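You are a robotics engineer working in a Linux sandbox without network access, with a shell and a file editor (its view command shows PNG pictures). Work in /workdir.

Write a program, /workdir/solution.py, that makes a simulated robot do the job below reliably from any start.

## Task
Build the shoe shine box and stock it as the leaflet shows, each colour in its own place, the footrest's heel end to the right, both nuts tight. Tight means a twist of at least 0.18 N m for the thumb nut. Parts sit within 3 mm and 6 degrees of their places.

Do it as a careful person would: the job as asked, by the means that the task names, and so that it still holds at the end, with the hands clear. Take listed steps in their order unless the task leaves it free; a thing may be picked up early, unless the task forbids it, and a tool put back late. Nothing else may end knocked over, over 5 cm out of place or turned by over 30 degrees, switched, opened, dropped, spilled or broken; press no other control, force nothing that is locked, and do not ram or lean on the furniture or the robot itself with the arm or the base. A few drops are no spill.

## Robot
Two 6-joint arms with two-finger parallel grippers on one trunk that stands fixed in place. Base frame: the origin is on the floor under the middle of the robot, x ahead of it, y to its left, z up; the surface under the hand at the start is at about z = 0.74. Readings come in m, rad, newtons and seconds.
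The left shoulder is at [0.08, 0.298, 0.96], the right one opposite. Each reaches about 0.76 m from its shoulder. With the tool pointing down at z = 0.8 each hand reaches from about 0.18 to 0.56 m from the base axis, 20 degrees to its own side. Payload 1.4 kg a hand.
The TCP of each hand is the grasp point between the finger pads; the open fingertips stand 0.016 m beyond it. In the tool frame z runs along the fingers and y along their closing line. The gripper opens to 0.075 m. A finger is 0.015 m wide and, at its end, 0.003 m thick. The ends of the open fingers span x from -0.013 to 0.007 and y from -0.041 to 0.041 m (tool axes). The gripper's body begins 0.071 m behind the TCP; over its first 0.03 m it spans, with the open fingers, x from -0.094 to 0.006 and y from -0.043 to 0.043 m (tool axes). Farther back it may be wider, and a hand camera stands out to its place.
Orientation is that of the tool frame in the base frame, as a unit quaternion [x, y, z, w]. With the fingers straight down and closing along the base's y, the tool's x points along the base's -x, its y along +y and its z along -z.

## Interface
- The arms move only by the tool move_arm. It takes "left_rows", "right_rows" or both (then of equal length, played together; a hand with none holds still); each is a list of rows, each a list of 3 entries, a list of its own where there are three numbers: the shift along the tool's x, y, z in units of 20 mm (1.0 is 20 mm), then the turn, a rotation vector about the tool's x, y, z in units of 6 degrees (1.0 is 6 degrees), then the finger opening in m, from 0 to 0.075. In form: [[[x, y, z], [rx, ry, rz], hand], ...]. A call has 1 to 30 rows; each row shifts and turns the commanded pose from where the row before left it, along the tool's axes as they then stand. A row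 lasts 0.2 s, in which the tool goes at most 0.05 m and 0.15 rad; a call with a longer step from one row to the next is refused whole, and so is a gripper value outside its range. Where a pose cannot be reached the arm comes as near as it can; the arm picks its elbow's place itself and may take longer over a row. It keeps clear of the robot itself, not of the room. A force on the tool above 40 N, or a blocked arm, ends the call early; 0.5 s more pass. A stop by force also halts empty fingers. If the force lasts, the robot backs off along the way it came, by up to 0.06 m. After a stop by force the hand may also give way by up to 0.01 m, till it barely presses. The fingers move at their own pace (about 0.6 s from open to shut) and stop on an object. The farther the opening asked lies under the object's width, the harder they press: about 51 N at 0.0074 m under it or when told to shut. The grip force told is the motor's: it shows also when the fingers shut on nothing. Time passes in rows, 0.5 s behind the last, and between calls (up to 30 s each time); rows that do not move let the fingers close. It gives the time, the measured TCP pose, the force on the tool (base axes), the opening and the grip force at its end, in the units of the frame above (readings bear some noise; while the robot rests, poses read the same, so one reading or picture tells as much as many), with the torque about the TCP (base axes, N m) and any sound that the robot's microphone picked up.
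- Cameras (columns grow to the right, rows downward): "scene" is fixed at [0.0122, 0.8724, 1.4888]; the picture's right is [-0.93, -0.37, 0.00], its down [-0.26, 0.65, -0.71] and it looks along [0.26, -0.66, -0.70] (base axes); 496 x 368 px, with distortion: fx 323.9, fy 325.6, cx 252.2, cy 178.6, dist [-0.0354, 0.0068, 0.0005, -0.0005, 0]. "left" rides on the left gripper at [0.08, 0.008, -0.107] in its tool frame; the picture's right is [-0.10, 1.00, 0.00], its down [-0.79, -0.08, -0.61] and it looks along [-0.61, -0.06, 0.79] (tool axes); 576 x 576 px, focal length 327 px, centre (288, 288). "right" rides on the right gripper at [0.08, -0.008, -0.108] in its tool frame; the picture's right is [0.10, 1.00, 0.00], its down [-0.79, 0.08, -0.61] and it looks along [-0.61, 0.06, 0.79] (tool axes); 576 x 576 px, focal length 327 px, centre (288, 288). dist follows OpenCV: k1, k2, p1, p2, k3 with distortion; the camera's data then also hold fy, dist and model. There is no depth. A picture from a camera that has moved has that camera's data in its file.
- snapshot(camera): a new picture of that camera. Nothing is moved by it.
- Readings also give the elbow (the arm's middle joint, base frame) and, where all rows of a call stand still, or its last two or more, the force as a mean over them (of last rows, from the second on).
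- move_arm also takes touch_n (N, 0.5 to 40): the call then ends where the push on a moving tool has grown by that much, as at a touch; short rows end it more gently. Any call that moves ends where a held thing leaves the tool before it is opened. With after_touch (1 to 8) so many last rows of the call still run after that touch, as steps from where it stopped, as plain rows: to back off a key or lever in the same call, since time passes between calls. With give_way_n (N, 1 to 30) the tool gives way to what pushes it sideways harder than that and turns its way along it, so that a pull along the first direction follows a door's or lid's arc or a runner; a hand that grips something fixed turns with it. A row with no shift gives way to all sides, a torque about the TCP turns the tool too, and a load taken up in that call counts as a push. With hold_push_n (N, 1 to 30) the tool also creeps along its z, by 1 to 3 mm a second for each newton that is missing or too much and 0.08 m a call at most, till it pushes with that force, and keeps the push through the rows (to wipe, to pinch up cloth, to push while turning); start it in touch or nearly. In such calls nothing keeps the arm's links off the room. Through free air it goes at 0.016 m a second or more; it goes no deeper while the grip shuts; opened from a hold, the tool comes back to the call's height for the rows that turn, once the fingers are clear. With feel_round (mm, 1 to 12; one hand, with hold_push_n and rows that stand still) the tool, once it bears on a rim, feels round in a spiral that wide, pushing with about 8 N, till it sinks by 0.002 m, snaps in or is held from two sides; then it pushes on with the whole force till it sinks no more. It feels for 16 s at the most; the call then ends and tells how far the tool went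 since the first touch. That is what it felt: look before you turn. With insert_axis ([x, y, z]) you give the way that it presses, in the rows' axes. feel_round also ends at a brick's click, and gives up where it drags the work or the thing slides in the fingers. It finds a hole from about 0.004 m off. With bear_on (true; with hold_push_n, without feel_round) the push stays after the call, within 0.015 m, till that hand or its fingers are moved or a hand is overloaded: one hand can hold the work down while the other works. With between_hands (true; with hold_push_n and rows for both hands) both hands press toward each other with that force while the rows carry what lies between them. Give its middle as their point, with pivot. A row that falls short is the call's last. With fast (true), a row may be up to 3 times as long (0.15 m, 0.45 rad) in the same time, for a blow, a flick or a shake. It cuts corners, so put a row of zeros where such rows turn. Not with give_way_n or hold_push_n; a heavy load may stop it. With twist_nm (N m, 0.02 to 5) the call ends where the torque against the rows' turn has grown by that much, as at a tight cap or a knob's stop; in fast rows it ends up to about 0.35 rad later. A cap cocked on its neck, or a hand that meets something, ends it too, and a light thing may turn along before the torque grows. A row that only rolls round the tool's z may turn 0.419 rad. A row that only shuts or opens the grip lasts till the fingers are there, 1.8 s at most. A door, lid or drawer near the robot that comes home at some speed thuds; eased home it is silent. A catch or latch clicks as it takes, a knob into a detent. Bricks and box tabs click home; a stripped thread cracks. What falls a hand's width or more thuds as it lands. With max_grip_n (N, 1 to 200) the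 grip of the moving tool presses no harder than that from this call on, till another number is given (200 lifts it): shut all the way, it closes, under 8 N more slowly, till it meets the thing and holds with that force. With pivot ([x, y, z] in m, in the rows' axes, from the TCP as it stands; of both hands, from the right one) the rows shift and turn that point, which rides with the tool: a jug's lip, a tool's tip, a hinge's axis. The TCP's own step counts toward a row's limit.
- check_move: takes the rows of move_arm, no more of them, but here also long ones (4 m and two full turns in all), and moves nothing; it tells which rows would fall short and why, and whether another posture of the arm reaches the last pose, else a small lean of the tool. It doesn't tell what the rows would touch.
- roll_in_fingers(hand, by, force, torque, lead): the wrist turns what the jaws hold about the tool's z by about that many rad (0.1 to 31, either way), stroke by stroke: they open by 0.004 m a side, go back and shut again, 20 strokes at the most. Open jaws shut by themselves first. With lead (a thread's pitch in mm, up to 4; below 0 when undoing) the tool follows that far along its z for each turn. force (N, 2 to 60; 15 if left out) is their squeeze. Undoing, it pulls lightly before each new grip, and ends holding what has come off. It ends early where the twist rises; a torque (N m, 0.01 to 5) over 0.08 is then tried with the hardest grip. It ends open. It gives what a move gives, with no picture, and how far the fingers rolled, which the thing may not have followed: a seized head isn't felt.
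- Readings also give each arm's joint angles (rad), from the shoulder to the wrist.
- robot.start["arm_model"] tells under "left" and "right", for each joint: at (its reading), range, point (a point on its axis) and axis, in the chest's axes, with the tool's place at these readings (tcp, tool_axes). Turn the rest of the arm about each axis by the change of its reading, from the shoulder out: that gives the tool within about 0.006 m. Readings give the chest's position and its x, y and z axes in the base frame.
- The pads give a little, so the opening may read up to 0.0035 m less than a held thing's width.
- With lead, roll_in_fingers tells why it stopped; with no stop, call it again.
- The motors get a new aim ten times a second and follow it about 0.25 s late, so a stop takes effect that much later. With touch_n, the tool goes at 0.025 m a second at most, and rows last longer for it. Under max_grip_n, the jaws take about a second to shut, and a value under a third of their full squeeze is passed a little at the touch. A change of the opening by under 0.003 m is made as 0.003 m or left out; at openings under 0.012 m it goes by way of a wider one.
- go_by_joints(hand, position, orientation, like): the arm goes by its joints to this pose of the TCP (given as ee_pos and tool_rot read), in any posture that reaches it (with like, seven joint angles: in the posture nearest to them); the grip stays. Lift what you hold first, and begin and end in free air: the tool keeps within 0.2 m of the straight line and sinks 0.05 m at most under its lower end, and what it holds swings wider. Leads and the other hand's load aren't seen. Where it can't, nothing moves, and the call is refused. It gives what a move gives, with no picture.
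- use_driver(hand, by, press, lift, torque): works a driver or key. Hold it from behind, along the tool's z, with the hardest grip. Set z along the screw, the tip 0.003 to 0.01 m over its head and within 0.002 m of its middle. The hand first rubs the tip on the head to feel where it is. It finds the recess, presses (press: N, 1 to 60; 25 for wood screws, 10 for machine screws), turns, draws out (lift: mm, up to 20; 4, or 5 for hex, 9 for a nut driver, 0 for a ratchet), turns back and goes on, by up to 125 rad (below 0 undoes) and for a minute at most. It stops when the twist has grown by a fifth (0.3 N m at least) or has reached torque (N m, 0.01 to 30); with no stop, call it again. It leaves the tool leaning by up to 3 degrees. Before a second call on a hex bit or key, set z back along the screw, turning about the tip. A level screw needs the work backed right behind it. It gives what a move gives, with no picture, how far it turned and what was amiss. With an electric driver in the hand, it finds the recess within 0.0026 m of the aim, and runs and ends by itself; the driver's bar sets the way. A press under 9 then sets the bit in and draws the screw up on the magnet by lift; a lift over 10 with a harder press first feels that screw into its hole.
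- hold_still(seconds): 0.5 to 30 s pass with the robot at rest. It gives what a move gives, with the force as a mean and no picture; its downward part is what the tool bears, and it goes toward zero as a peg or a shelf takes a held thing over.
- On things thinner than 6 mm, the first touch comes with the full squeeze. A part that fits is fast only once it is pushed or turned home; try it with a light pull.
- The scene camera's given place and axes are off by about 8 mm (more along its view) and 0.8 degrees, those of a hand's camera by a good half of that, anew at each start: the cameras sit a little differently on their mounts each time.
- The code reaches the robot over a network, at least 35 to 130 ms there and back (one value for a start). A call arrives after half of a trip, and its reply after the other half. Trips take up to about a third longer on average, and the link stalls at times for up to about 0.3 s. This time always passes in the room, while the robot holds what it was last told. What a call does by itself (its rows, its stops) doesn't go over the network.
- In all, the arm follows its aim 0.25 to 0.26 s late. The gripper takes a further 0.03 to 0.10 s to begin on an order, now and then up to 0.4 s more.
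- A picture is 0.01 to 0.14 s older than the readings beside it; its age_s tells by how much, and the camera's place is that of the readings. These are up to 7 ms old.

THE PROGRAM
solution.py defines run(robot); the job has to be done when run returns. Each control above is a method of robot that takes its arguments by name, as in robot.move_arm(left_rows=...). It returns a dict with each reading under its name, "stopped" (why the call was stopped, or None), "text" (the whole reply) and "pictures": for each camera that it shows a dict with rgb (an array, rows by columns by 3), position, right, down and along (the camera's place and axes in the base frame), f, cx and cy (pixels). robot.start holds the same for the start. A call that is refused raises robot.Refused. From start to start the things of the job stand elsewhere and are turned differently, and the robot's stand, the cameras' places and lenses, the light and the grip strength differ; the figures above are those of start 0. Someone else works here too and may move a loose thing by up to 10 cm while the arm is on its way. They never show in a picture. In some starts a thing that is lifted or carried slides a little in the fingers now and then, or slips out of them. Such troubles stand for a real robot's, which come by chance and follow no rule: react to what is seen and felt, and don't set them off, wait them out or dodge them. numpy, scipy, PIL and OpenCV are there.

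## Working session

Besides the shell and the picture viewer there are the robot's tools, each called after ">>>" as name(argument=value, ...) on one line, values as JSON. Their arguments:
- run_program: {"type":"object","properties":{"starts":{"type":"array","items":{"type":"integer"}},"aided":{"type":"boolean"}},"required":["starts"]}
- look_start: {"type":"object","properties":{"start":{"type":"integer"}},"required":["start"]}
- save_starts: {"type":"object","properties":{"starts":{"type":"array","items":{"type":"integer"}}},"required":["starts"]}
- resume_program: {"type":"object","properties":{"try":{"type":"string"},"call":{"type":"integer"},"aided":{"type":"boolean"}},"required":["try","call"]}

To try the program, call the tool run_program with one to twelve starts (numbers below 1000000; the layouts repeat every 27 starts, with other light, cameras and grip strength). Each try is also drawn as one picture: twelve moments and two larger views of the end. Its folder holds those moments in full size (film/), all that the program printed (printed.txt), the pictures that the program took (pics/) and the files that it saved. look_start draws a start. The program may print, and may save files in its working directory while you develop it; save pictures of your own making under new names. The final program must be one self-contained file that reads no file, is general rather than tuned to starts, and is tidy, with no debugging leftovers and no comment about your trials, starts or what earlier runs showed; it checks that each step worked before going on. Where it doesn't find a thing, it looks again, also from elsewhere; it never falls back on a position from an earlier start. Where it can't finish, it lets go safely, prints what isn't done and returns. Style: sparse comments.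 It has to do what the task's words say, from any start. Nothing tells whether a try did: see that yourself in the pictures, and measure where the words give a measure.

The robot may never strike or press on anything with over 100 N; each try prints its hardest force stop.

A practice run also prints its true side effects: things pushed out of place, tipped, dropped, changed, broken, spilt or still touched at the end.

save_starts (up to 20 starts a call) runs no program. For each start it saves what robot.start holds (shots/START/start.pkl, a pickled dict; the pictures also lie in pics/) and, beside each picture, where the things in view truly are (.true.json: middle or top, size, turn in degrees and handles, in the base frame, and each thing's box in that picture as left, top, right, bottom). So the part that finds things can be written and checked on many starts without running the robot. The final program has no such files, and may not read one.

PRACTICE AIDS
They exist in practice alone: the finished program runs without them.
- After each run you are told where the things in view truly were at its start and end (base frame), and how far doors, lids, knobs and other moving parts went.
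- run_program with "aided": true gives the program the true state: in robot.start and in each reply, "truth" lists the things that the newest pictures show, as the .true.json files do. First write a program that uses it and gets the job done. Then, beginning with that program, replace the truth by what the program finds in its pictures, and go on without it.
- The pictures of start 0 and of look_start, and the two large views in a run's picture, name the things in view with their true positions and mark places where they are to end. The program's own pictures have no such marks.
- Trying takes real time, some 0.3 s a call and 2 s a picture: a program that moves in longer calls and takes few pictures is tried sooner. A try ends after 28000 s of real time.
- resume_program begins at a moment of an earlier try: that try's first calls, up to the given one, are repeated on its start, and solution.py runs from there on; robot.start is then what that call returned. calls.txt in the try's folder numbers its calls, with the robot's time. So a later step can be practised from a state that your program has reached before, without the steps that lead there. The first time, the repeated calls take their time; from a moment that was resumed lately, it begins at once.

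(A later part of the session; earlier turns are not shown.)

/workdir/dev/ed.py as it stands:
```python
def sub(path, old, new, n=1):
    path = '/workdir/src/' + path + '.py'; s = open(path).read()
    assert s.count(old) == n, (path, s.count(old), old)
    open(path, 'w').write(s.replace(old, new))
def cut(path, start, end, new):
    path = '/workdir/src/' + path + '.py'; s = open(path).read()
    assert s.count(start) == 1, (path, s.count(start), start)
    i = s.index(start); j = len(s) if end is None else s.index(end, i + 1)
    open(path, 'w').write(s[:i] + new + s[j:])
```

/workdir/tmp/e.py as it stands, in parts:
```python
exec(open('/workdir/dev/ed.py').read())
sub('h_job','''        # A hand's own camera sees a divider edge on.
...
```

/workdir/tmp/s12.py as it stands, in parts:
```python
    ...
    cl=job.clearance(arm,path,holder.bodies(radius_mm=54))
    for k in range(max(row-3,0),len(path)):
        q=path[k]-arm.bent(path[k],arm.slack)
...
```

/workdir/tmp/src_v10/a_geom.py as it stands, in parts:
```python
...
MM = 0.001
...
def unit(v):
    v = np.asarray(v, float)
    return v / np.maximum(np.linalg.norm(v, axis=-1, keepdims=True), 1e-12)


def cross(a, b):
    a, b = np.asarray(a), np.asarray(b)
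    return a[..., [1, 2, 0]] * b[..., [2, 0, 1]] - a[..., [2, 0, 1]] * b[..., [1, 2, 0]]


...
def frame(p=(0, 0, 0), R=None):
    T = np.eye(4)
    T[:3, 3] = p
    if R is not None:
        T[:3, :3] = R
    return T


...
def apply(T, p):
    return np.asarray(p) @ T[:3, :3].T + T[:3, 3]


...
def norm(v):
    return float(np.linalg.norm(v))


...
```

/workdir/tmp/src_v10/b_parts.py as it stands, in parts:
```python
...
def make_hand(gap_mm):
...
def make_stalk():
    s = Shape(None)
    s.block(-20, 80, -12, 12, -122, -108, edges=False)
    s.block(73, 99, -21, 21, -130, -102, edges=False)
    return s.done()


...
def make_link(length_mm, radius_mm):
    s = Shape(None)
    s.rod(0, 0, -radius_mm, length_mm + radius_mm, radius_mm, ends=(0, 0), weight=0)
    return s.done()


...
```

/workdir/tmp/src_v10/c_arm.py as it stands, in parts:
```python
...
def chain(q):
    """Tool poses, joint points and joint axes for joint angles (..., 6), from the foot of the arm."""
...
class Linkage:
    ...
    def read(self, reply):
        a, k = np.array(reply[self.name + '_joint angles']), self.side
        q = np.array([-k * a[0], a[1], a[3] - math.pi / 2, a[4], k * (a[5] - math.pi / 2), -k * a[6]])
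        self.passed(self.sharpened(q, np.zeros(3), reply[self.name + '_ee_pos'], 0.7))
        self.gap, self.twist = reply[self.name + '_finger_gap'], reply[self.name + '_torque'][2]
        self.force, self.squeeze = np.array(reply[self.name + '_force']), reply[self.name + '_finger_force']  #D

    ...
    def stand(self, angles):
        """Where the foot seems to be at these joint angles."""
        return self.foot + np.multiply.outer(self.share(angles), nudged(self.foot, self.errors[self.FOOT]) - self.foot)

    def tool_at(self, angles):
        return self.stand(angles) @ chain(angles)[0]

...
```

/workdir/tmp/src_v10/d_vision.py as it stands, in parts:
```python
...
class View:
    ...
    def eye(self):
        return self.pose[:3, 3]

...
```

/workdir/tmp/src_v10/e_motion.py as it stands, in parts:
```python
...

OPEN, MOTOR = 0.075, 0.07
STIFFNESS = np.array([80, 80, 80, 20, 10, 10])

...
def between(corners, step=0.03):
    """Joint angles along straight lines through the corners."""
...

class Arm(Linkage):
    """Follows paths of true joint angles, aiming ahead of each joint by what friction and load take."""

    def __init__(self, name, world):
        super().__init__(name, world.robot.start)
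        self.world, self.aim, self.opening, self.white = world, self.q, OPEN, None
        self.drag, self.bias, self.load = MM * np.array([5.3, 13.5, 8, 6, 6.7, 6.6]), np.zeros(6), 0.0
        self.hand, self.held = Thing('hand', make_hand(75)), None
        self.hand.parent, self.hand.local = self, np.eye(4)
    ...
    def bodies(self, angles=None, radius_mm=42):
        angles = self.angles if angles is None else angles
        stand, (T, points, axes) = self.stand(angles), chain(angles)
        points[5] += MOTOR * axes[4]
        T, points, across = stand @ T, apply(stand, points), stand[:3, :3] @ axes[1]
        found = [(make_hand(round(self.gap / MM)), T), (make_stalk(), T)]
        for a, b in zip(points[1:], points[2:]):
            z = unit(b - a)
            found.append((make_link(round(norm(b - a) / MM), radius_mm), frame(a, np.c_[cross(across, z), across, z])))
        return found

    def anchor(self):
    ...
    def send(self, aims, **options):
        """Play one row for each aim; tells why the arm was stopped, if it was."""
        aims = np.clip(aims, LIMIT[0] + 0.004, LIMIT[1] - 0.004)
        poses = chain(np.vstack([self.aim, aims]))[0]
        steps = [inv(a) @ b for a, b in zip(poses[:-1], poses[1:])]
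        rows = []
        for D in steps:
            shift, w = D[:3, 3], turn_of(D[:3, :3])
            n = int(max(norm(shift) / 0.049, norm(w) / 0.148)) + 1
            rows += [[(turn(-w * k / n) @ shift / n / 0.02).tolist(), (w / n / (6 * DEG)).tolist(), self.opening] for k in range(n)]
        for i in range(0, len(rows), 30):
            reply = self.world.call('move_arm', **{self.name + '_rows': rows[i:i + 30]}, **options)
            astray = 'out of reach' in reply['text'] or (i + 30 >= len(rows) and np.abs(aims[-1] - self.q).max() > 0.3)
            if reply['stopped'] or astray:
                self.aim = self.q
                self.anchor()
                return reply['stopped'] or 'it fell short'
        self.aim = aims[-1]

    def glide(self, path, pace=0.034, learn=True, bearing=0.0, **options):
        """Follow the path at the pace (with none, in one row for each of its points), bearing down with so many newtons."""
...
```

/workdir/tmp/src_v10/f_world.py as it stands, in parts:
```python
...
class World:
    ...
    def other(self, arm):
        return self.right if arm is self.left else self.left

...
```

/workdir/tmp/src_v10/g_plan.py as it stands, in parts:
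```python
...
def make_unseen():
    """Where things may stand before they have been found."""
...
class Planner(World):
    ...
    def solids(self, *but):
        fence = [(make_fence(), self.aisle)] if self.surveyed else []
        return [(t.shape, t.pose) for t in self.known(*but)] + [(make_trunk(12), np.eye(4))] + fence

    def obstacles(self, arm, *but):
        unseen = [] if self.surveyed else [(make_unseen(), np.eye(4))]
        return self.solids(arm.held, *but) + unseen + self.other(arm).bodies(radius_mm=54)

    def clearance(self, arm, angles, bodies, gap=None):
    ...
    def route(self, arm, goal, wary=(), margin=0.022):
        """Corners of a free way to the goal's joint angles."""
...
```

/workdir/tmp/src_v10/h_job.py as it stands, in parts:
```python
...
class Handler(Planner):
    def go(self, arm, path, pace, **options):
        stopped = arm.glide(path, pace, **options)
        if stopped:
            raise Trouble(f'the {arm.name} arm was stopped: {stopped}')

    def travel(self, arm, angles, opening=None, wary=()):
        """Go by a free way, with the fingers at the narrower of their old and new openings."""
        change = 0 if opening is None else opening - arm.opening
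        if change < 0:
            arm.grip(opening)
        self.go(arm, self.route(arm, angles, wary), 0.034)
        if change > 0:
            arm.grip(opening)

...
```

```bash
cd /workdir && grep -n "bodies(" src/*.py | cut -c1-220; cat > tmp/e1.py <<'EOF'
exec(open('/workdir/dev/ed.py').read())
sub('e_motion','''OPEN, MOTOR = 0.075, 0.07
''','''OPEN, MOTOR, SHORT = 0.075, 0.07, 'it fell short'
''')
sub('e_motion',"reply['stopped'] or 'it fell short'","reply['stopped'] or SHORT")
sub('e_motion','''class Arm(Linkage):''','''def limbs(stand, angles, radius_mm):
    """The (shape, pose) of each link, from the upper arm out."""
    _, points, axes = chain(angles)
    points[5] += MOTOR * axes[4]
    points, across = apply(stand, points), stand[:3, :3] @ axes[1]
    return [(make_link(round(norm(z) / MM), radius_mm), frame(a, np.c_[cross(across, unit(z)), across, unit(z)]))
            for a, z in zip(points[1:], np.diff(points[1:], axis=0))]


class Arm(Linkage):''')
sub('e_motion','''        stand, (T, points, axes) = self.stand(angles), chain(angles)
        points[5] += MOTOR * axes[4]
        T, points, across = stand @ T, apply(stand, points), stand[:3, :3] @ axes[1]
        found = [(make_hand(round(self.gap / MM)), T), (make_stalk(), T)]
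        for a, b in zip(points[1:], points[2:]):
            z = unit(b - a)
            found.append((make_link(round(norm(b - a) / MM), radius_mm), frame(a, np.c_[cross(across, z), across, z])))
        return found
''','''        T = self.tool_at(angles)
        return [(make_hand(round(self.gap / MM)), T), (make_stalk(), T)] + limbs(self.stand(angles), angles, radius_mm)
''')
sub('g_plan','''        unseen = [] if self.surveyed else [(make_unseen(), np.eye(4))]
        return self.solids(arm.held, *but) + unseen + self.other(arm).bodies(radius_mm=54)
''','''        unseen, other = [] if self.surveyed else [(make_unseen(), np.eye(4))], self.other(arm)
        # The robot keeps its arms apart by its readings.
        return self.solids(arm.held, *but) + unseen + other.bodies(radius_mm=54) + limbs(other.foot, other.q, 56)[:2]
''')
sub('h_job','''    def go(self, arm, path, pace, **options):
        stopped = arm.glide(path, pace, **options)
        if stopped:
''','''    def go(self, arm, path, pace, retreat=False, **options):
        way = between(np.vstack([arm.angles, path]))
        stopped = arm.glide(path, pace, **options)
        if stopped == SHORT and retreat:
            arm.glide(way[max(np.abs(way - arm.angles).max(1).argmin() - 2, 0)::-1], pace, learn=False)
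        if stopped:
''')
sub('h_job',"self.go(arm, self.route(arm, angles, wary), 0.034)","self.go(arm, self.route(arm, angles, wary), 0.034, retreat=True)")
EOF
python3 tmp/e1.py; export OMP_NUM_THREADS=1 OPENBLAS_NUM_THREADS=1; sed -i 's/for k in range(max(row-3,0),len(path)):/for k in range(len(path)-8,len(path)):/' tmp/s12.py; python3 tmp/s12.py | cut -c1-110
```

```text
src/e_motion.py:69:    def bodies(self, angles=None, radius_mm=42):
src/f_world.py:148:        return View(arm, picture, [(shape, pose, -6 * MM) for shape, pose in self.other(arm).bodies()])
src/g_plan.py:96:        return self.solids(arm.held, *but) + unseen + self.other(arm).bodies(radius_mm=54)
src/g_plan.py:169:            hidden = [shape.hides(apply(inv(T), cameras[k, :3, 3]), apply(inv(T), points), 0) for shape, T in self.other(arm).bodies()]
src/g_plan.py:412:                   self.clearance(taker, theirs, giver.bodies(angles[i], 50)[2:]).min(),
039_start180 169 row 17 of 17 3 [-67. -22.  39.  55.  32. -59.] [ 54.  65. -45.  65.   5. -36.]
10 30 | nominal finger-fore1.0 36, finger-wrist0.0 36, body-wrist0.0 61 | true finger-fore0.9 64, finger-wrist
11 30 | nominal finger-fore0.9 40, finger-wrist0.0 52, body-fore0.9 65 | true finger-fore0.7 67, finger-wrist0
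12 30 | nominal finger-fore0.7 48, body-fore0.7 73, finger-wrist0.0 77 | true finger-fore0.6 75, body-fore0.6 
13 30 | nominal finger-fore0.6 58, body-fore0.6 83, finger-wrist0.0 106 | true finger-fore0.4 85, body-fore0.4
14 30 | nominal finger-fore0.6 39, body-fore0.6 63, j5motor-fore0.3 92 | true finger-fore0.4 68, body-fore0.4 
15 30 | nominal finger-fore0.6 32, body-fore0.6 53, j5motor-fore0.3 74 | true finger-fore0.4 58, body-fore0.4 
16 30 | nominal finger-fore0.6 33, body-fore0.6 51, j5motor-fore0.3 66 | true finger-fore0.4 56, body-fore0.4 
17 30 | nominal finger-fore0.6 36, body-fore0.6 52, j5motor-fore0.4 62 | true finger-fore0.4 57, body-fore0.4 
039_start154 252 row 13 of 19 2 [-71. -16.  37.  38.  18. -26.] [ 45.  65. -44.  63.   9. -45.]
12 30 | nominal finger-fore0.4 55, body-fore0.6 77, finger-wrist0.0 86 | true finger-fore0.4 67, body-fore0.6 
13 30 | nominal finger-fore0.3 60, body-fore0.4 81, finger-upper1.0 87 | true finger-fore0.3 71, body-fore0.4 
14 30 | nominal finger-fore0.1 68, finger-upper1.0 77, body-fore0.3 88 | true finger-fore0.1 78, finger-upper1
15 30 | nominal finger-fore0.1 78, finger-upper1.0 80, body-fore0.1 99 | true finger-fore0.0 89, finger-upper1
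16 30 | nominal finger-upper1.0 63, finger-fore0.0 63, body-fore0.1 80 | true finger-fore0.0 74, finger-upper1
17 30 | nominal finger-upper1.0 54, finger-fore0.0 54, body-fore0.1 69 | true finger-upper1.0 68, finger-fore0
18 30 | nominal finger-upper1.0 55, finger-fore0.0 55, body-fore0.1 66 | true finger-upper1.0 70, finger-fore0
19 30 | nominal finger-fore0.0 57, finger-upper1.0 57, body-fore0.1 67 | true finger-upper1.0 72, finger-fore0
039_start154 260 row 14 of 13 1 [-69. -11.  30.  71.  36. -91.] [ 45.  66. -47.  65.   9. -45.]
6 30 | nominal finger-j5motor 123, finger-wrist0.3 135, finger-fore1.0 136 | true j5motor-fore1.0 148, j5motor
7 30 | nominal j5motor-fore1.0 99, j5motor-wrist0.0 99, finger-j5motor 104 | true j5motor-wrist0.0 112, j5moto
8 30 | nominal j5motor-wrist0.0 77, j5motor-fore1.0 77, finger-wrist0.1 81 | true j5motor-fore0.9 91, j5motor-
9 30 | nominal j5motor-fore0.7 64, finger-fore1.0 70, finger-wrist0.0 70 | true j5motor-fore0.7 78, finger-for
10 30 | nominal j5motor-fore0.6 61, finger-fore0.9 67, finger-wrist0.0 75 | true j5motor-fore0.4 75, finger-fo
11 30 | nominal j5motor-fore0.3 66, finger-fore0.7 69, j5motor-upper1.0 89 | true j5motor-fore0.3 79, finger-f
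12 30 | nominal finger-fore0.6 74, j5motor-fore0.3 74, j5motor-upper1.0 84 | true j5motor-fore0.1 87, finger-f
13 30 | nominal finger-fore0.6 76, j5motor-fore0.1 78, j5motor-upper1.0 84 | true j5motor-fore0.1 91, finger-f
```

```bash
cd /workdir && python3 dev/truth.py \
"-93 box 376,11 sd 404,-35 408,54 up 369,-142 384,164 fr 376,12 jar 318,89 315,40 313,-10 310,-60 db 319,133 308,-105 br 377,99 376,11 372,-78 ct 440,98" \
"-89 box 386,5 ld 417,5 sd 416,49 417,-39 up 388,-148 385,158 fr 387,5 jar 323,79 323,29 325,-20 324,-71 db 322,123 325,-114 br 385,95 386,5 387,-83" \
"-90 box 384,-43 ld 414,-43 sd 414,1 414,-88 up 383,-196 385,110 fr 384,-42 jar 322,34 321,-16 321,-67 321,-117 db 321,77 320,-161 br 384,46 384,-42 383,-132" \
"-89 box 430,44 sd 461,1 460,89 up 433,-109 428,197 fr 431,45 jar 367,118 368,69 369,19 db 366,162 369,-75 br 428,133 429,45 430,-44 ct 489,134 492,-44" \
"-90 box 381,-3 ld 411,-3 sd 410,-48 412,41 up 380,-156 382,150 fr 381,-4 jar 319,72 319,23 319,-27 318,-77 db 319,117 317,-121 br 380,87 381,-4 380,-91" \
"-89 box 383,-4 ld 413,-4 sd 412,40 414,-49 up 380,149 385,-158 fr 384,-5 jar 318,69 320,20 321,-30 321,-80 db 317,113 322,-124 br 381,85 381,-5 384,-93" \
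"-89 box 370,-92 ld 399,-91 sd 401,-135 399,-47 up 372,-245 367,61 fr 368,-91 jar 306,-18 306,-67 308,-118 308,-168 db 304,26 309,-211 br 367,-3 369,-92 371,-181" \
"-91 box 399,-13 ld 429,-14 sd 428,-58 430,30 up 396,-166 403,140 fr 400,-14 jar 339,64 338,14 336,-37 335,-87 db 339,108 333,-130 br 401,76 400,-13 396,-101" \
"-92 box 376,-3 ld 406,-4 sd 408,41 404,-49 up 370,-156 382,150 fr 376,-4 jar 316,75 315,25 312,-24 310,-76 db 318,119 309,-119 br 380,87 376,-4 373,-92" \
"-90 box 379,7 ld 409,7 sd 409,51 410,-38 up 380,-146 378,160 fr 379,7 jar 316,80 315,30 317,-20 317,-70 db 315,124 317,-113 br 377,97 379,6 380,-82" \
"-92 box 410,0 ld 440,-1 sd 439,-46 442,43 up 405,-153 415,153 fr 411,0 jar 349,76 348,26 347,-24 346,-74 db 351,120 343,-118 br 415,91 412,0 407,-89" \
"-91 box 381,-1 ld 410,-1 sd 411,44 409,-46 up 377,-154 384,152 fr 381,1 jar 320,76 319,27 317,-25 317,-74 db 321,121 316,-118 br 382,88 381,-2 379,-89"; for d in runs/039_*; do echo -n "$d "; grep -A3 TIGHT $d/log.txt >/dev/null; grep -E "TIGHT|nut at" $d/log.txt | grep -A1 TIGHT | grep "nut at" | sed 's/.*nut at//' | tr '\n' ' '; echo; done
```

```text
br-89(1.2,-3.4) br0(0.1,-0.0) br89(0.2,0.3) ct-89(-0.9,-0.9) | worst (3.6, 'br')
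br-89(-1.1,-0.3) br0(-0.1,-0.2) br89(-1.2,-0.1) | worst (1.5, 'jar')
br-89(0.2,-0.4) br0(-0.9,0.2) br89(0.1,-0.1) | worst (1.4, 'jar')
br-89(0.3,-0.9) br0(-0.8,-1.2) br89(-0.8,-1.6) ct-89(0.2,-0.4) ct89(0.1,-0.1) | worst (1.8, 'br')
br-89(-0.9,-1.6) br0(1.0,0.2) br89(-1.0,-0.1) | worst (1.9, 'br')
br-89(-0.4,-0.2) br0(0.5,-1.7) br89(-0.5,-0.1) | worst (1.7, 'br')
br-89(0.3,-0.9) br0(0.2,-0.5) br89(0.2,-0.0) | worst (1.9, 'fr')
br-89(-0.1,-0.2) br0(-0.1,1.0) br89(-1.1,-0.9) | worst (1.4, 'br')
br-89(-0.9,0.6) br0(1.1,0.2) br89(0.1,0.7) | worst (1.3, 'jar')
br-89(-1.4,-1.1) br0(0.6,0.1) br89(-0.5,0.4) | worst (1.8, 'br')
br-89(-2.3,2.2) br0(-0.3,2.0) br89(-0.3,-0.2) | worst (3.2, 'br')
br-89(0.4,-0.4) br0(1.4,0.7) br89(-0.6,0.6) | worst (1.6, 'fr')
runs/039_start152  [ 0.9 -1.2 -0.1  4.   4.6 -0.1]  [ -0.2   0.1   2.4  -7.6 -10.4  -0. ] 
runs/039_start153  [-0.4 -0.1  0.2  0.5  5.7  0. ]  [-0.9 -0.4  0.3 -0.7  1.1 -0.1] 
runs/039_start154  [ 0.7 -1.4  0.8  1.2 -2.6 -0. ]  [-0.6 -0.5 -1.  -6.2 -1.6 -0. ] 
runs/039_start155  [-0.2 -0.3 -0.4 -0.1  5.9  0. ]  [-1.5 -0.8  0.4 -5.4 -1.9 -0.1] 
runs/039_start156  [-0.  -0.2  1.4  3.   1.8  0. ]  [-0.8 -0.3  1.8 -0.6 -5.  -0. ] 
runs/039_start157  [-0.6  0.6  0.   0.6  8.3  0. ]  [-1.1 -0.5  0.2 -2.7  6.5 -0. ] 
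runs/039_start158  [ 1.  -1.2  0.7  1.9  5.8 -0. ]  [ 0.7  0.2  1.3  8.9 -3.5  0. ] 
runs/039_start170  [-0.7  0.3  0.4 -1.1  1.8  0. ]  [ 0.1  0.5 -1.5  5.   1.9  0. ] 
runs/039_start175  [-0.6  0.2  0.2 -1.   2.4  0. ]  [ 0.1 -0.2  1.1 -6.1  5.8  0. ] 
runs/039_start180  [ 1.1 -0.8  0.6 -1.8  2.8 -0. ]  [-1.3 -0.6 -0.7 -8.5  2.5 -0.1] 
runs/039_start197  [-0.3 -0.3 -1.5  0.9  1.7  0. ]  [-0.4 -0.4 -0.7 -4.4 -5.8 -0. ] 
runs/039_start202  [ 0.3 -0.9 -1.5  0.9  8.4 -0. ]  [-1.2 -0.5 -1.3 -0.3 -4.7 -0. ] 
```

```bash
cd /workdir && for r in 152 197; do echo "== $r"; grep -v "glide" runs/039_start$r/log.txt | awk '/PLAN black brush/{f=1} f{print} /PLAN brown brush/{exit}' | cut -c1-150 | tail -42; grep -E "RECHECK black brush" runs/039_start$r/log.txt | cut -c1-200; done
```

```text
== 152
[157] PLAN black brush 2.0 right [-1.9  0.  50.3] 48.0 14.0 (0, 0) False False
[161] track right black brush q 0.85 n 86 s 4 [-0.1 -0.2 -2.   4.8 -8.6 -3.1]
[162] at grasp black brush [ 0.7  0.   1.8 -0.4 -5.1 -0.2]
[163] gripped 47.0 53.8 [ 0.8 -0.1  1.6 -0.6 -4.4 -0.4]
[165] track right black brush q 0.79 n 68 s 4 [  0.7   0.1  -0.8  -2.1  12.7 -13.5]
[165] in hand [ 0.6 -0.1  1.3  2.9 17.1 12.6]
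[167] track right box q 0.91 n 235 s 13 [-0.8 -1.5 -1.5 -4.6  2.5 -0.1]
[167] track right parts tray q 0.82 n 85 s 1 [-0.2  0.  -0.1 -0.3 -0.6  0.8]
[167] track right black brush q 0.74 n 67 s 2 [ 0.1  0.3 -0.1  0.5  0.1  0.3]
[169] track right box q 0.92 n 238 s 5 [-0.8  0.1 -0.8 -1.1  1.6  0.1]
[169] track right parts tray q 0.78 n 62 s 0 [-0.1  0.  -0.  -0.1 -0.4  0.6]
[169] track right black brush q 0.71 n 67 s 1 [ 0.1  0.1 -0.2 -0.9 -0.  -0.3]
[169] low [ 2.9  1.8 39.7  2.1 -1.5  2.7]
[169]   inch [5.3 0.2 0.1] 8.7 [-14.9  14.3   0. ]
[170]   inch [2.5 1.2 0. ] 5.6 [-4.7 10.6  0. ]
[171]   inch [1.2 0.1 0.1] 5.9 [-0.  0.  0.]
[172]   sunk -6.4
[172] tried [  4.6  -1.6  24.6 -19.  -12.2   2. ] [ 0.7  0.3 -1.6]
[174] track right box q 0.87 n 249 s 3 [ 0.1 -0.5 -0.7 -1.3  0.7 -0.8]
[174] track right black brush q 0.75 n 64 s 2 [-0.1  0.1 -0.  -1.   1.   2.1]
[174]   inch [ 4.  -1.6  0.1] 3.3 [-14.9   4.1   0. ]
[175]   inch [0.7 0.9 0.1] 2.5 [-0.   4.2  0. ]
[176]   inch [1.1 0.2 0.1] 1.1 [-3.3  0.   0. ]
[177]   inch [3.1 0.3 0. ] 8.1 [-8.5  8.7  0. ]
[178]   inch [ 0.2 -0.2  0.1] 9.3 [-0. -0.  0.]
[179]   sunk 0.9
[181] track right box q 0.87 n 240 s 1 [ 0.5 -0.9 -0.4 -1.3  0.3 -2.4]
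[181] track right black brush q 0.80 n 64 s 4 [-0.2  0.   0.1 -2.   1.5  7.2]
[181] seen [  0.5  -1.7   1.  -13.6   0.3  12.8]
[184] track right box q 0.90 n 279 s 2 [-0.  -0.7 -0.2 -1.   0.2 -1.6]
[184] track right parts tray q 0.84 n 85 s 0 [ 0.4 -0.1  0.   0.1 -0.2 -0.6]
[184] track right black brush q 0.88 n 85 s 1 [ -0.1   0.3   0.3   2.1 -12.5 -10.6]
[184] RESULT black brush [ 0.1 -1.9  0.1 -0.9  2.7  2.2]
[184] saved s184 926s cpu 38s
[184] PLAN brown brush 2.0 right [-1.9  0.  50.3] 48.0 14.0 (0, 0) False False
[515] RECHECK black brush 0.66 0.67 n 316 [-0.2 -0.3  0.1 -9.6  3.  -0.3]
[769] RECHECK black brush 0.74 0.73 n 102 [ -0.5  -0.4   0.1 -10.3  12.4  -1.6]
== 197
[157] PLAN black brush 1.9 right [-1.9  0.  50.3] 48.0 14.0 (0, 0) False False
[161] track right stock tray q 0.95 n 25 s 8 [-1.  -1.  -0.3 -1.7  2.4 -1.4]
[161] track right black brush q 0.88 n 86 s 6 [  2.9  -0.5  -1.6  -0.3 -12.3   0.7]
[162] at grasp black brush [ 2.6  0.7  0.7 -1.6 -0.9 -1.8]
[163] gripped 47.3 51.4 [ 3.   0.3  0.6 -2.  -2.4 -0.7]
[165] track right black brush q 0.87 n 68 s 3 [ 0.3 -0.3 -1.   1.3 12.6 -8.2]
[165] in hand [ 2.6 -0.1  0.2  3.4 15.3  7.2]
[167] track right box q 0.93 n 212 s 13 [-0.4 -1.7 -1.2 -4.3  2.  -4.1]
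[167] track right parts tray q 0.85 n 128 s 2 [-0.1  0.2  0.2  0.3 -0.9  0.7]
[167] track right black brush q 0.79 n 68 s 2 [-0.1  0.7 -0.8  2.1  1.4  2.5]
[169] track right box q 0.92 n 207 s 12 [-0.1 -1.8 -1.  -4.3  1.4 -3.7]
[169] track right parts tray q 0.86 n 121 s 1 [-0.   0.1 -0.  -0.1 -0.6  0.7]
[169] track right black brush q 0.75 n 69 s 2 [-0.1  0.5 -0.6  0.6  1.8  1.9]
[169] low [-2.3 -0.6 35.7 -1.9  2.4  2.9]
[169]   inch [-1.  -1.5  0.1] 4.7 [-0.  -8.6  0. ]
[170]   inch [-0.2 -0.6  0.1] 4.7 [-0. -0.  0.]
[171]   sunk 2.5
[172]   sunk -13.2
[172] tried [  0.4  -1.6  17.8 -10.4 -20.1   1. ] [-3.1 -2.8 -0.5]
[174] track right box q 0.90 n 188 s 4 [-0.3 -0.2 -0.5 -0.7  1.3 -2.7]
[174] track right parts tray q 0.82 n 88 s 0 [-0.1  0.1 -0.1  0.  -0.1  0.4]
[174] track right black brush q 0.69 n 67 s 3 [-0.1  0.5 -0.6 -0.5  2.   1.7]
[174]   inch [ 1.1 -1.3  0. ] 9.3 [-5.9 -0.   0. ]
[175]   inch [-1.9  0.9  0.1] 7.8 [ 6.8 -3.   0. ]
[176]   inch [-1.1 -0.4  0.1] 10.6 [ 0.  -5.3  0. ]
[177]   inch [-1.  -0.8  0. ] 3.7 [ 0.  -5.5 -0. ]
[178]   inch [-0.4  1.1 -0. ] 4.0 [ 3.7  0.  -0. ]
[179]   inch [-0.   2.  -0.1] 7.1 [ 4.6  7.  -0. ]
[180]   inch [-0.9  0.8 -0. ] 5.8 [ 4.3  0.  -0. ]
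[181]   inch [-0.6 -0.1  0. ] 7.8 [ 0. -0. -0.]
[182]   sunk 3.0
[183]   sunk -1.1
[185] track right box q 0.91 n 216 s 2 [-1.1 -0.  -1.  -2.2  2.1  0.4]
[185] track right parts tray q 0.81 n 76 s 1 [-0.4  0.2 -0.2 -0.4 -0.1  1.5]
[185] track right black brush q 0.75 n 66 s 5 [ -0.1  -1.1   0.7 -20.    2.3   1.6]
[185] seen [ -2.    2.5   0.5   5.8 -16.3  -0.2]
[188] track right box q 0.94 n 272 s 8 [-1.2  0.1 -1.  -1.9  1.8  0. ]
[188] track right parts tray q 0.87 n 164 s 1 [ 0.   0.1  0.1  0.2 -0.5  0.5]
[188] track right black brush q 0.79 n 87 s 6 [ -1.7  -0.9   1.2 -15.2   0.3   3.4]
[188] RESULT black brush [ -1.5   0.8   0.1   7.7 -33.8   3.3]
[188] saved s188 826s cpu 39s
[188] PLAN brown brush 2.1 right [ 0.   0.  50.5] 48.0 0.0 (0, 0) False False
[507] RECHECK black brush 0.59 0.60 n 356 [-1.   0.9 -0.1 28.4 23.9  5.8]
[831] RECHECK black brush 0.52 0.55 n 247 [-0.7 -0.3  0.2  7.2 13.5 -2.3]
```

```bash
cd /workdir && sed -n 1,260p src/f_world.py
```

```text
# ---------------------------------------------------------------- what stands where

def spread(across, up, tilt, yaw):
    """A pose covariance from spreads in mm and degrees."""
    return np.diag([across * MM, across * MM, up * MM, tilt * DEG, tilt * DEG, yaw * DEG]) ** 2


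MAP = 400, 250
DIVIDERS, LOOSE = ('long divider', 'short divider'), ('brush', 'carton', 'flask')
STOCK = LOOSE + ('jar', 'dauber')
ROUND, TILTS = 24, (-28, -14, -7, 0, 7, 14, 21, 28, 35, 42, 49, 56, 62, 67)
COLOURS = {('brush', 'black'): 'black', ('brush', 'brown'): 'chestnut', ('brush', 'natural'): 'beech',
           ('carton', 'blue'): 'blue', ('carton', 'green'): 'green',
           ('jar', 'black'): 'black', ('jar', 'brown'): 'mocha', ('jar', 'oxblood'): 'oxblood', ('jar', 'neutral'): 'cream',
           ('dauber', 'black'): 'black', ('dauber', 'natural'): 'beech'}


def along(yaw, width, places, heights, y=0):
    """Grasps (x, y, z, yaw, width, cost) along a line of a part, the best first; in mm and degrees."""
    return [(x, y, z, yaw, width, 0.1 * (i + j) + 0.002 * width) for i, x in enumerate(places) for j, z in enumerate(heights)]


def both_ways(holds):
    return holds + [(-x, -y, z, yaw + 180, width, cost) for x, y, z, yaw, width, cost in holds]


# For each kind: its shape, its turns of symmetry, the squeeze that it bears and its grasps.
KINDS = {'box': (make_box, 1, 200, both_ways(along(0, 66, (0, 50, -50, 100, -100), (29,), -62.5)
                                             + along(0, 9, (0, 75, -75, 100, -100), (29,), 92.5)
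                                             + along(90, 9, (58,), (29,), 135.5) + along(90, 9, (58,), (29,), -135.5))),
         'footrest': (make_footrest, 1, 200, both_ways(along(0, 50, (0, -30, 30, -60, 60), (3, 7)))),
         'flask': (make_flask, 2, 30, along(0, 48, (0, -12, -27), (42, 48, 54))),
         'brush': (make_brush, 2, 200, along(0, 48, (0, -12, -25), (40.5, 42.5))),
         'carton': (make_carton, 2, 10, along(0, 48, (0, -12, -27), (42, 48, 54, 58))),
         'jar': (make_jar, ROUND, 200, along(0, 40, (0,), (32, 37, 41))),
         'upright': (make_upright, 2, 200, along(90, 16, (0,), (80, 92, 102)) + along(0, 50, (0,), (80, 92, 102))),
         'nut': (make_nut, ROUND, 200, along(0, 25, (0,), (9.5, 11))),
         'long divider': (lambda: make_divider(134.5, (-44.5, 44.5), True), 2, 200, along(0, 5, (0, -20, -70), (14, 20))),
         'short divider': (lambda: make_divider(61.5, (0,), False), 2, 200, along(0, 5, (15, -28, -34), (15, 22))),
         'dauber': (make_dauber, ROUND, 200, along(0, 24, (0,), (62, 65)))}

# Where a part that has fallen over can be pinched from any side: x, z, the axis across, the width, and the fingertips' depth.
PINCHES = {'footrest': [(x, 6, 1, 50, 5) for x in (-100, -40, 40, 100)] + [(x, 6, 2, 12, 9) for x in (-142, 40, 142)],
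           'flask': [(x, z, 1, 48, 7) for x in (-22, 22) for z in (15, 45)] + [(x, 31.7, 2, 63.5, -6) for x in (-27, 27)],
           'brush': [(x, 37, 1, 48, 7) for x in (-22, 0, 22)] + [(x, 24, 2, 48, -6) for x in (-22, 22)],
           'carton': [(x, z, 1, 48, 7) for x in (-22, 22) for z in (15, 45)] + [(x, 32, 2, 64, -6) for x in (-22, 22)],
           'jar': [(0, z, 1, 40, 7) for z in (9, 23, 37)],
           'upright': [(0, z, k, width, 6) for z in (42, 70, 98) for k, width in ((0, 16), (1, 50))],
           'nut': [(0, 6, 1, 25, 5)],
           'long divider': [(x, 14.6, k, width, depth) for x in (-90, -20, 20, 90) for k, width, depth in ((1, 5, 7), (2, 30, 1.2))],
           'short divider': [(x, 14.6, k, width, depth) for x in (-45, -22, 22, 45) for k, width, depth in ((1, 5, 7), (2, 30, 1.2))],
           'dauber': [(0, 62, 1, 24, 7)] + [(0, z, 1, 12, 4) for z in (15, 35)]}
WEIGHTS = {'footrest': 1.8, 'flask': 1.4, 'upright': 0.6, 'brush': 0.5, 'jar': 0.5, 'carton': 0.4}
Grips = namedtuple('Grips', 'grasps widths costs')
TIP = 15.4 * MM


class Part(Thing):
    def __init__(self, kind, colour=None):
        make, self.folds, self.squeeze, holds = KINDS[kind]
        super().__init__(f'{colour} {kind}' if colour else kind, make(), COLOURS.get((kind, colour)))
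        self.kind, self.weight, self.seat, self.last, self.tight = kind, WEIGHTS.get(kind, 0.1), None, None, False
        self.holds, self.misses, self.unsure, self.stayed = [], [], False, False
        self.twins = np.array([flat(0, 0, 0, 2 * math.pi * k / self.folds) for k in range(self.folds)])
        rows = [(flat(0, 0, z * MM, yaw * DEG) @ tool_down(x * MM, y * MM, 0, 0, tilt) @ frame(-PAD * EZ), width * MM,
                 cost + 0.5 * (tilt / 40) ** 2 + 0.003 * abs(tilt))
                for x, y, z, yaw, width, cost in holds for tilt in TILTS]
        self.usual = Grips(*map(np.array, zip(*rows)))
        for x, z, k, width, depth in PINCHES.get(kind, ()):
            for side, angle in itertools.product((1, -1)[:1 + (self.folds != ROUND)], range(0, 360, 15)):
                across = np.eye(3)[k] * side
                ahead = turn(across * angle * DEG) @ np.eye(3)[k - 1]
                rows.append((frame((x * MM, 0, z * MM), np.c_[cross(across, ahead), across, ahead]) @ frame((depth * MM - TIP) * EZ), width * MM, 0.8))
        self.spare = Grips(*map(np.array, zip(*rows)))

    @property
    def upright(self):
        return self.pose[2, 2] > 0.97

    @property
    def holder(self):
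        return self.parent if isinstance(self.parent, Arm) else None

    def lengthwise(self, pose):
        """How far a long part may be mistaken along itself."""
        slip = np.r_[pose[:3, 0], 0, 0, 0] * 0.08 * self.shape.hi[0]
        return np.outer(slip, slip)

    def doubt(self, across, up, tilt, yaw):
        return spread(across, up, tilt, 0 if self.folds == ROUND and self.local is not None and self.upright else yaw)


def cell_of(points):
    return tuple(np.clip(np.rint((points[..., k] + at) / 0.004), 0, n - 1).astype(np.int32) for k, at, n in zip((1, 0), (0.8, 0), MAP))


def make_kit():
    return ([Part('footrest'), Part('flask')] + [Part(*key) for key in COLOURS if key[0] != 'dauber']
            + [Part(kind) for kind in ('upright', 'nut') * 2 + ('long divider',) + ('short divider',) * 2]
            + [Part('dauber', colour) for colour in ('natural', 'black')])


class World:
    """The robot, the things around it and what the pictures tell of them."""

    CELL = 0.005

    def __init__(self, robot):
        self.robot = robot
        self.left, self.right = self.arms = [Arm(name, self) for name in ('left', 'right')]
        self.box, self.leaflet = Part('box'), Thing('leaflet', make_leaflet())
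        self.trays = [Thing('parts tray', make_tray(123, PARTS_HOLDERS)), Thing('stock tray', make_tray(138, STOCK_HOLDERS))]
        self.parts = make_kit()
        self.things = [self.box, self.leaflet] + self.trays + self.parts
        self.belief = Belief(self.arms, self.things + [arm.hand for arm in self.arms])

    def call(self, control, **arguments):
        reply = getattr(self.robot, control)(**arguments)
        for arm in self.arms:
            arm.read(reply)
        return reply

    def other(self, arm):
        return self.right if arm is self.left else self.left

    def known(self, *but):
        return [t for t in self.things if t.local is not None and t not in but]

    @property
    def cargo(self):
        return [p for p in self.parts if p.parent is self.box]

    def put(self, thing, pose, covariance, parent=None):
        thing.parent, thing.local = parent, inv(parent.pose) @ pose if parent else pose
        R = np.kron(np.eye(2), parent.pose[:3, :3] if parent else np.eye(3))
        self.belief.reset(thing.span, R.T @ covariance @ R)

    def loosen(self, thing, covariance):
        R = np.kron(np.eye(2), thing.parent.pose[:3, :3] if thing.parent else np.eye(3))
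        self.belief.widen(thing.span, R.T @ covariance @ R)

    def picture(self, arm, strained=False):
        picture = self.robot.snapshot(camera=arm.name)['pictures'][arm.name]
        arm.q = arm.sharpened(arm.q, arm.mount[:3, 3], picture['position'], 0.4)
        self.belief.shake(arm, 2.5 if strained else 1)
        return View(arm, picture, [(shape, pose, -6 * MM) for shape, pose in self.other(arm).bodies()])

    def screens(self, thing):
        bodies = [(t.shape, t.pose, 0.25 * MM) for t in self.known(thing)]
        return lambda view: bodies + view.robot(thing is not view.arm.hand)

    def match(self, view, thing, slack=0):
        view.refresh()
        A, S = self.belief.relative(view, thing)
        return A, Match([view], thing.shape, thing.pose, S + slack, self.screens(thing))

    def track(self, view, thing, least=0.55, slack=None):
        """Fit a thing in a picture and learn from it; None where too little of it is in view."""
        A, match = self.match(view, thing)
        if not match.enough:
            return None
        for extra, bar in () if slack is None else ((slack, least + 0.05), (slack + thing.doubt(8, 0, 0, 1), 0.72)):
            if match.quality < least + 0.2 or match.surprise > 16:
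                wider = self.match(view, thing, extra)[1]
                if wider.quality > max(bar, match.quality + 0.03 - 0.003 * match.surprise):
                    self.loosen(thing, extra)
                    match = wider
        log('track', view.arm.name, thing.name, f'q {match.quality:.2f} n {match.count:.0f} s {match.surprise:.0f}', match.nudge * 1e3)
        if match.quality < least or match.surprise > 45:
            return False
        keep = np.eye(6)
        if thing in self.parts:
            # The size of a small thing in the picture tells little of its distance.
            ray = np.r_[apply(thing.pose, thing.shape.middle) - view.eye, 0, 0, 0]
            ray *= norm(ray) / view.f / thing.shape.reach * (2 if thing.holder else 1)
            keep -= np.outer(match.H @ ray, ray) / (1 + ray @ match.H @ ray)
        self.belief.absorb(A, keep @ match.H, keep @ match.g)
        view.refresh()
        return True

    def touch(self, thing, base, point):
        """Learn that the thing's underside rests on this point of the base."""
        point, size, H = apply(base.pose, point), len(self.belief.P), np.diag([0, 0, 1 / 0.0003, 0, 0, 0]) ** 2
        self.belief.absorb(thing.sway(point, size) - base.sway(point, size), H, H[2] * apply(inv(thing.pose), point)[2])

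    def refit(self, view, thing, starts, S, handicap=lambda pose: 0):
        """Move the thing to where it fits best near one of the starts, if that is clearly better than where it is."""
        stay = self.match(view, thing)[1]
        if stay.quality > 0.85 or not stay.enough:
            return False

        def beats(fit):
            gain = 0.12 if thing.kind in DIVIDERS else 0.07 + 0.6 / math.sqrt(fit.count + 1)
            return fit.quality - handicap(fit.pose) > max(0.5, stay.quality + gain) and fit.count > 0.4 * stay.count

        fits = [Match([view], thing.shape, T, S, self.screens(thing)) for T in starts]
        fits = [m for m in fits if beats(m) and not self.collides(thing, m.pose)]
        if fits:
            best = max(fits, key=lambda m: m.quality * m.count / (m.count + 8) - handicap(m.pose))
            log('REFIT', thing.name, f'q {stay.quality:.2f} -> {best.quality:.2f}', offset(best.pose, thing.pose) * 1e3)
            self.put(thing, best.pose, S * 0.2, thing.parent)
        return bool(fits)

    def ground(self, xy):
        on_tray = [np.all(np.abs(apply(inv(t.pose), (*xy, TABLE))[:2]) < t.shape.hi[:2]) for t in self.trays if t.local is not None]
        return TRAY if any(on_tray) else TABLE

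    def relief(self, *but):
        """The height of what stands on the table, cell by cell."""
        top = np.full(MAP, TABLE, np.float32)
        for hull in sorted((apply(t.pose, h) for t in self.known(*but) if not isinstance(t.parent, Arm) for h in t.shape.hulls),
                           key=lambda h: h[:, 2].max()):
            cv2.fillConvexPoly(top, cv2.convexHull(np.stack(cell_of(hull)[::-1], 1)), float(hull[:, 2].max()))
        return top

    def floor_plan(self, *but, front=-0.19):
        """A function that tells how far points of the table top are from its edges and from all that stands on it."""
        free = (self.relief(*but) < TRAY + 0.003).astype(np.uint8)
        for xs, ys in (((front, -2), (-2, 2)), ((-2, 2), (-0.62, -2))):
            beyond = apply(self.aisle, [(x, y, 0) for x in xs for y in ys])
            cv2.fillConvexPoly(free, cv2.convexHull(np.rint((beyond[:, :2] + (0, 0.8)) / 0.004).astype(np.int32)), 0)
        gaps = cv2.distanceTransform(free, cv2.DIST_L2, 5) * 0.004
        return lambda points: gaps[cell_of(points)]

    def layers(self, thing, views, corner, size):
        """A function that gives, for each level, how much the views agree on the thing's colours in each cell."""
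        evidence = [v.evidence(thing, self.known(thing, *self.trays)) for v in views]

        @cache
        def layer(level):
            total = sum(v.on_plane(e, shifted(corner, level * 0.004 * EZ), self.CELL, size) for v, e in zip(views, evidence))
            return np.pad(np.exp((total[..., 0] - 0.06 * len(views)) / (total[..., 1] + 0.05 * len(views))) - 0.2, 50)
        return layer

    def tumbles(self, part, views, around, reach, most):
        """Like guesses, for a part that may lie any way up on whatever stands around a point."""
        rng, top, n = np.random.default_rng(len(views)), self.relief(part), int((2.5 * reach + part.shape.reach) / self.CELL)
        corner = flat(*(around[:2] - n * self.CELL), TABLE)
        layer = self.layers(part, views, corner, (2 * n, 2 * n))
        volume = np.array([layer(k) for k in range(55)])
        skin, inside, halo = (p - part.shape.middle for p in (part.shape.skin[:70], part.shape.probes[0], part.shape.halo))

        def mean(points):
            i, j, k = np.moveaxis(np.rint((points - corner[:3, 3]) / (self.CELL, self.CELL, 0.004)).astype(int) + (50, 50, 0), -1, 0)
            return (volume[np.clip(k, 0, 54), np.clip(j, 0, 2 * n + 99), np.clip(i, 0, 2 * n + 99)] * (k >= 0)).mean(1)

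        count = 20000
        faces = np.array([about(0, a * math.pi / 2) for a in (0, 0, 1, 2, 3)] + [about(1, a * math.pi / 2) for a in (1, 3)])
        rest, lean = faces[rng.integers(7, size=count)], rng.normal(size=(count, 3)) * rng.choice([0, 0, 0.15, 0.45], (count, 1))
        lean[:, 2] = rng.uniform(-math.pi, math.pi, count)
        xy = around[:2] + rng.normal(size=(count, 2)) * reach * rng.choice([0.4, 1], (count, 1))
        for step in (0.012, 0.008, 0.005, 0.003, 0):
            T = np.tile(np.eye(4), (len(xy), 1, 1))
            T[:, :2, 3], T[:, :3, :3] = xy, about(2, lean[:, 2]) @ about(1, lean[:, 1]) @ about(0, lean[:, 0]) @ rest
            points = carried(T, skin)
            T[:, 2, 3] = (top[cell_of(points)] - points[..., 2]).max(1)
            points = carried(T, inside)
            scores = mean(points) - 0.6 * mean(carried(T, halo)) - 0.04 * np.linalg.norm(xy - around[:2], axis=1) / reach
```

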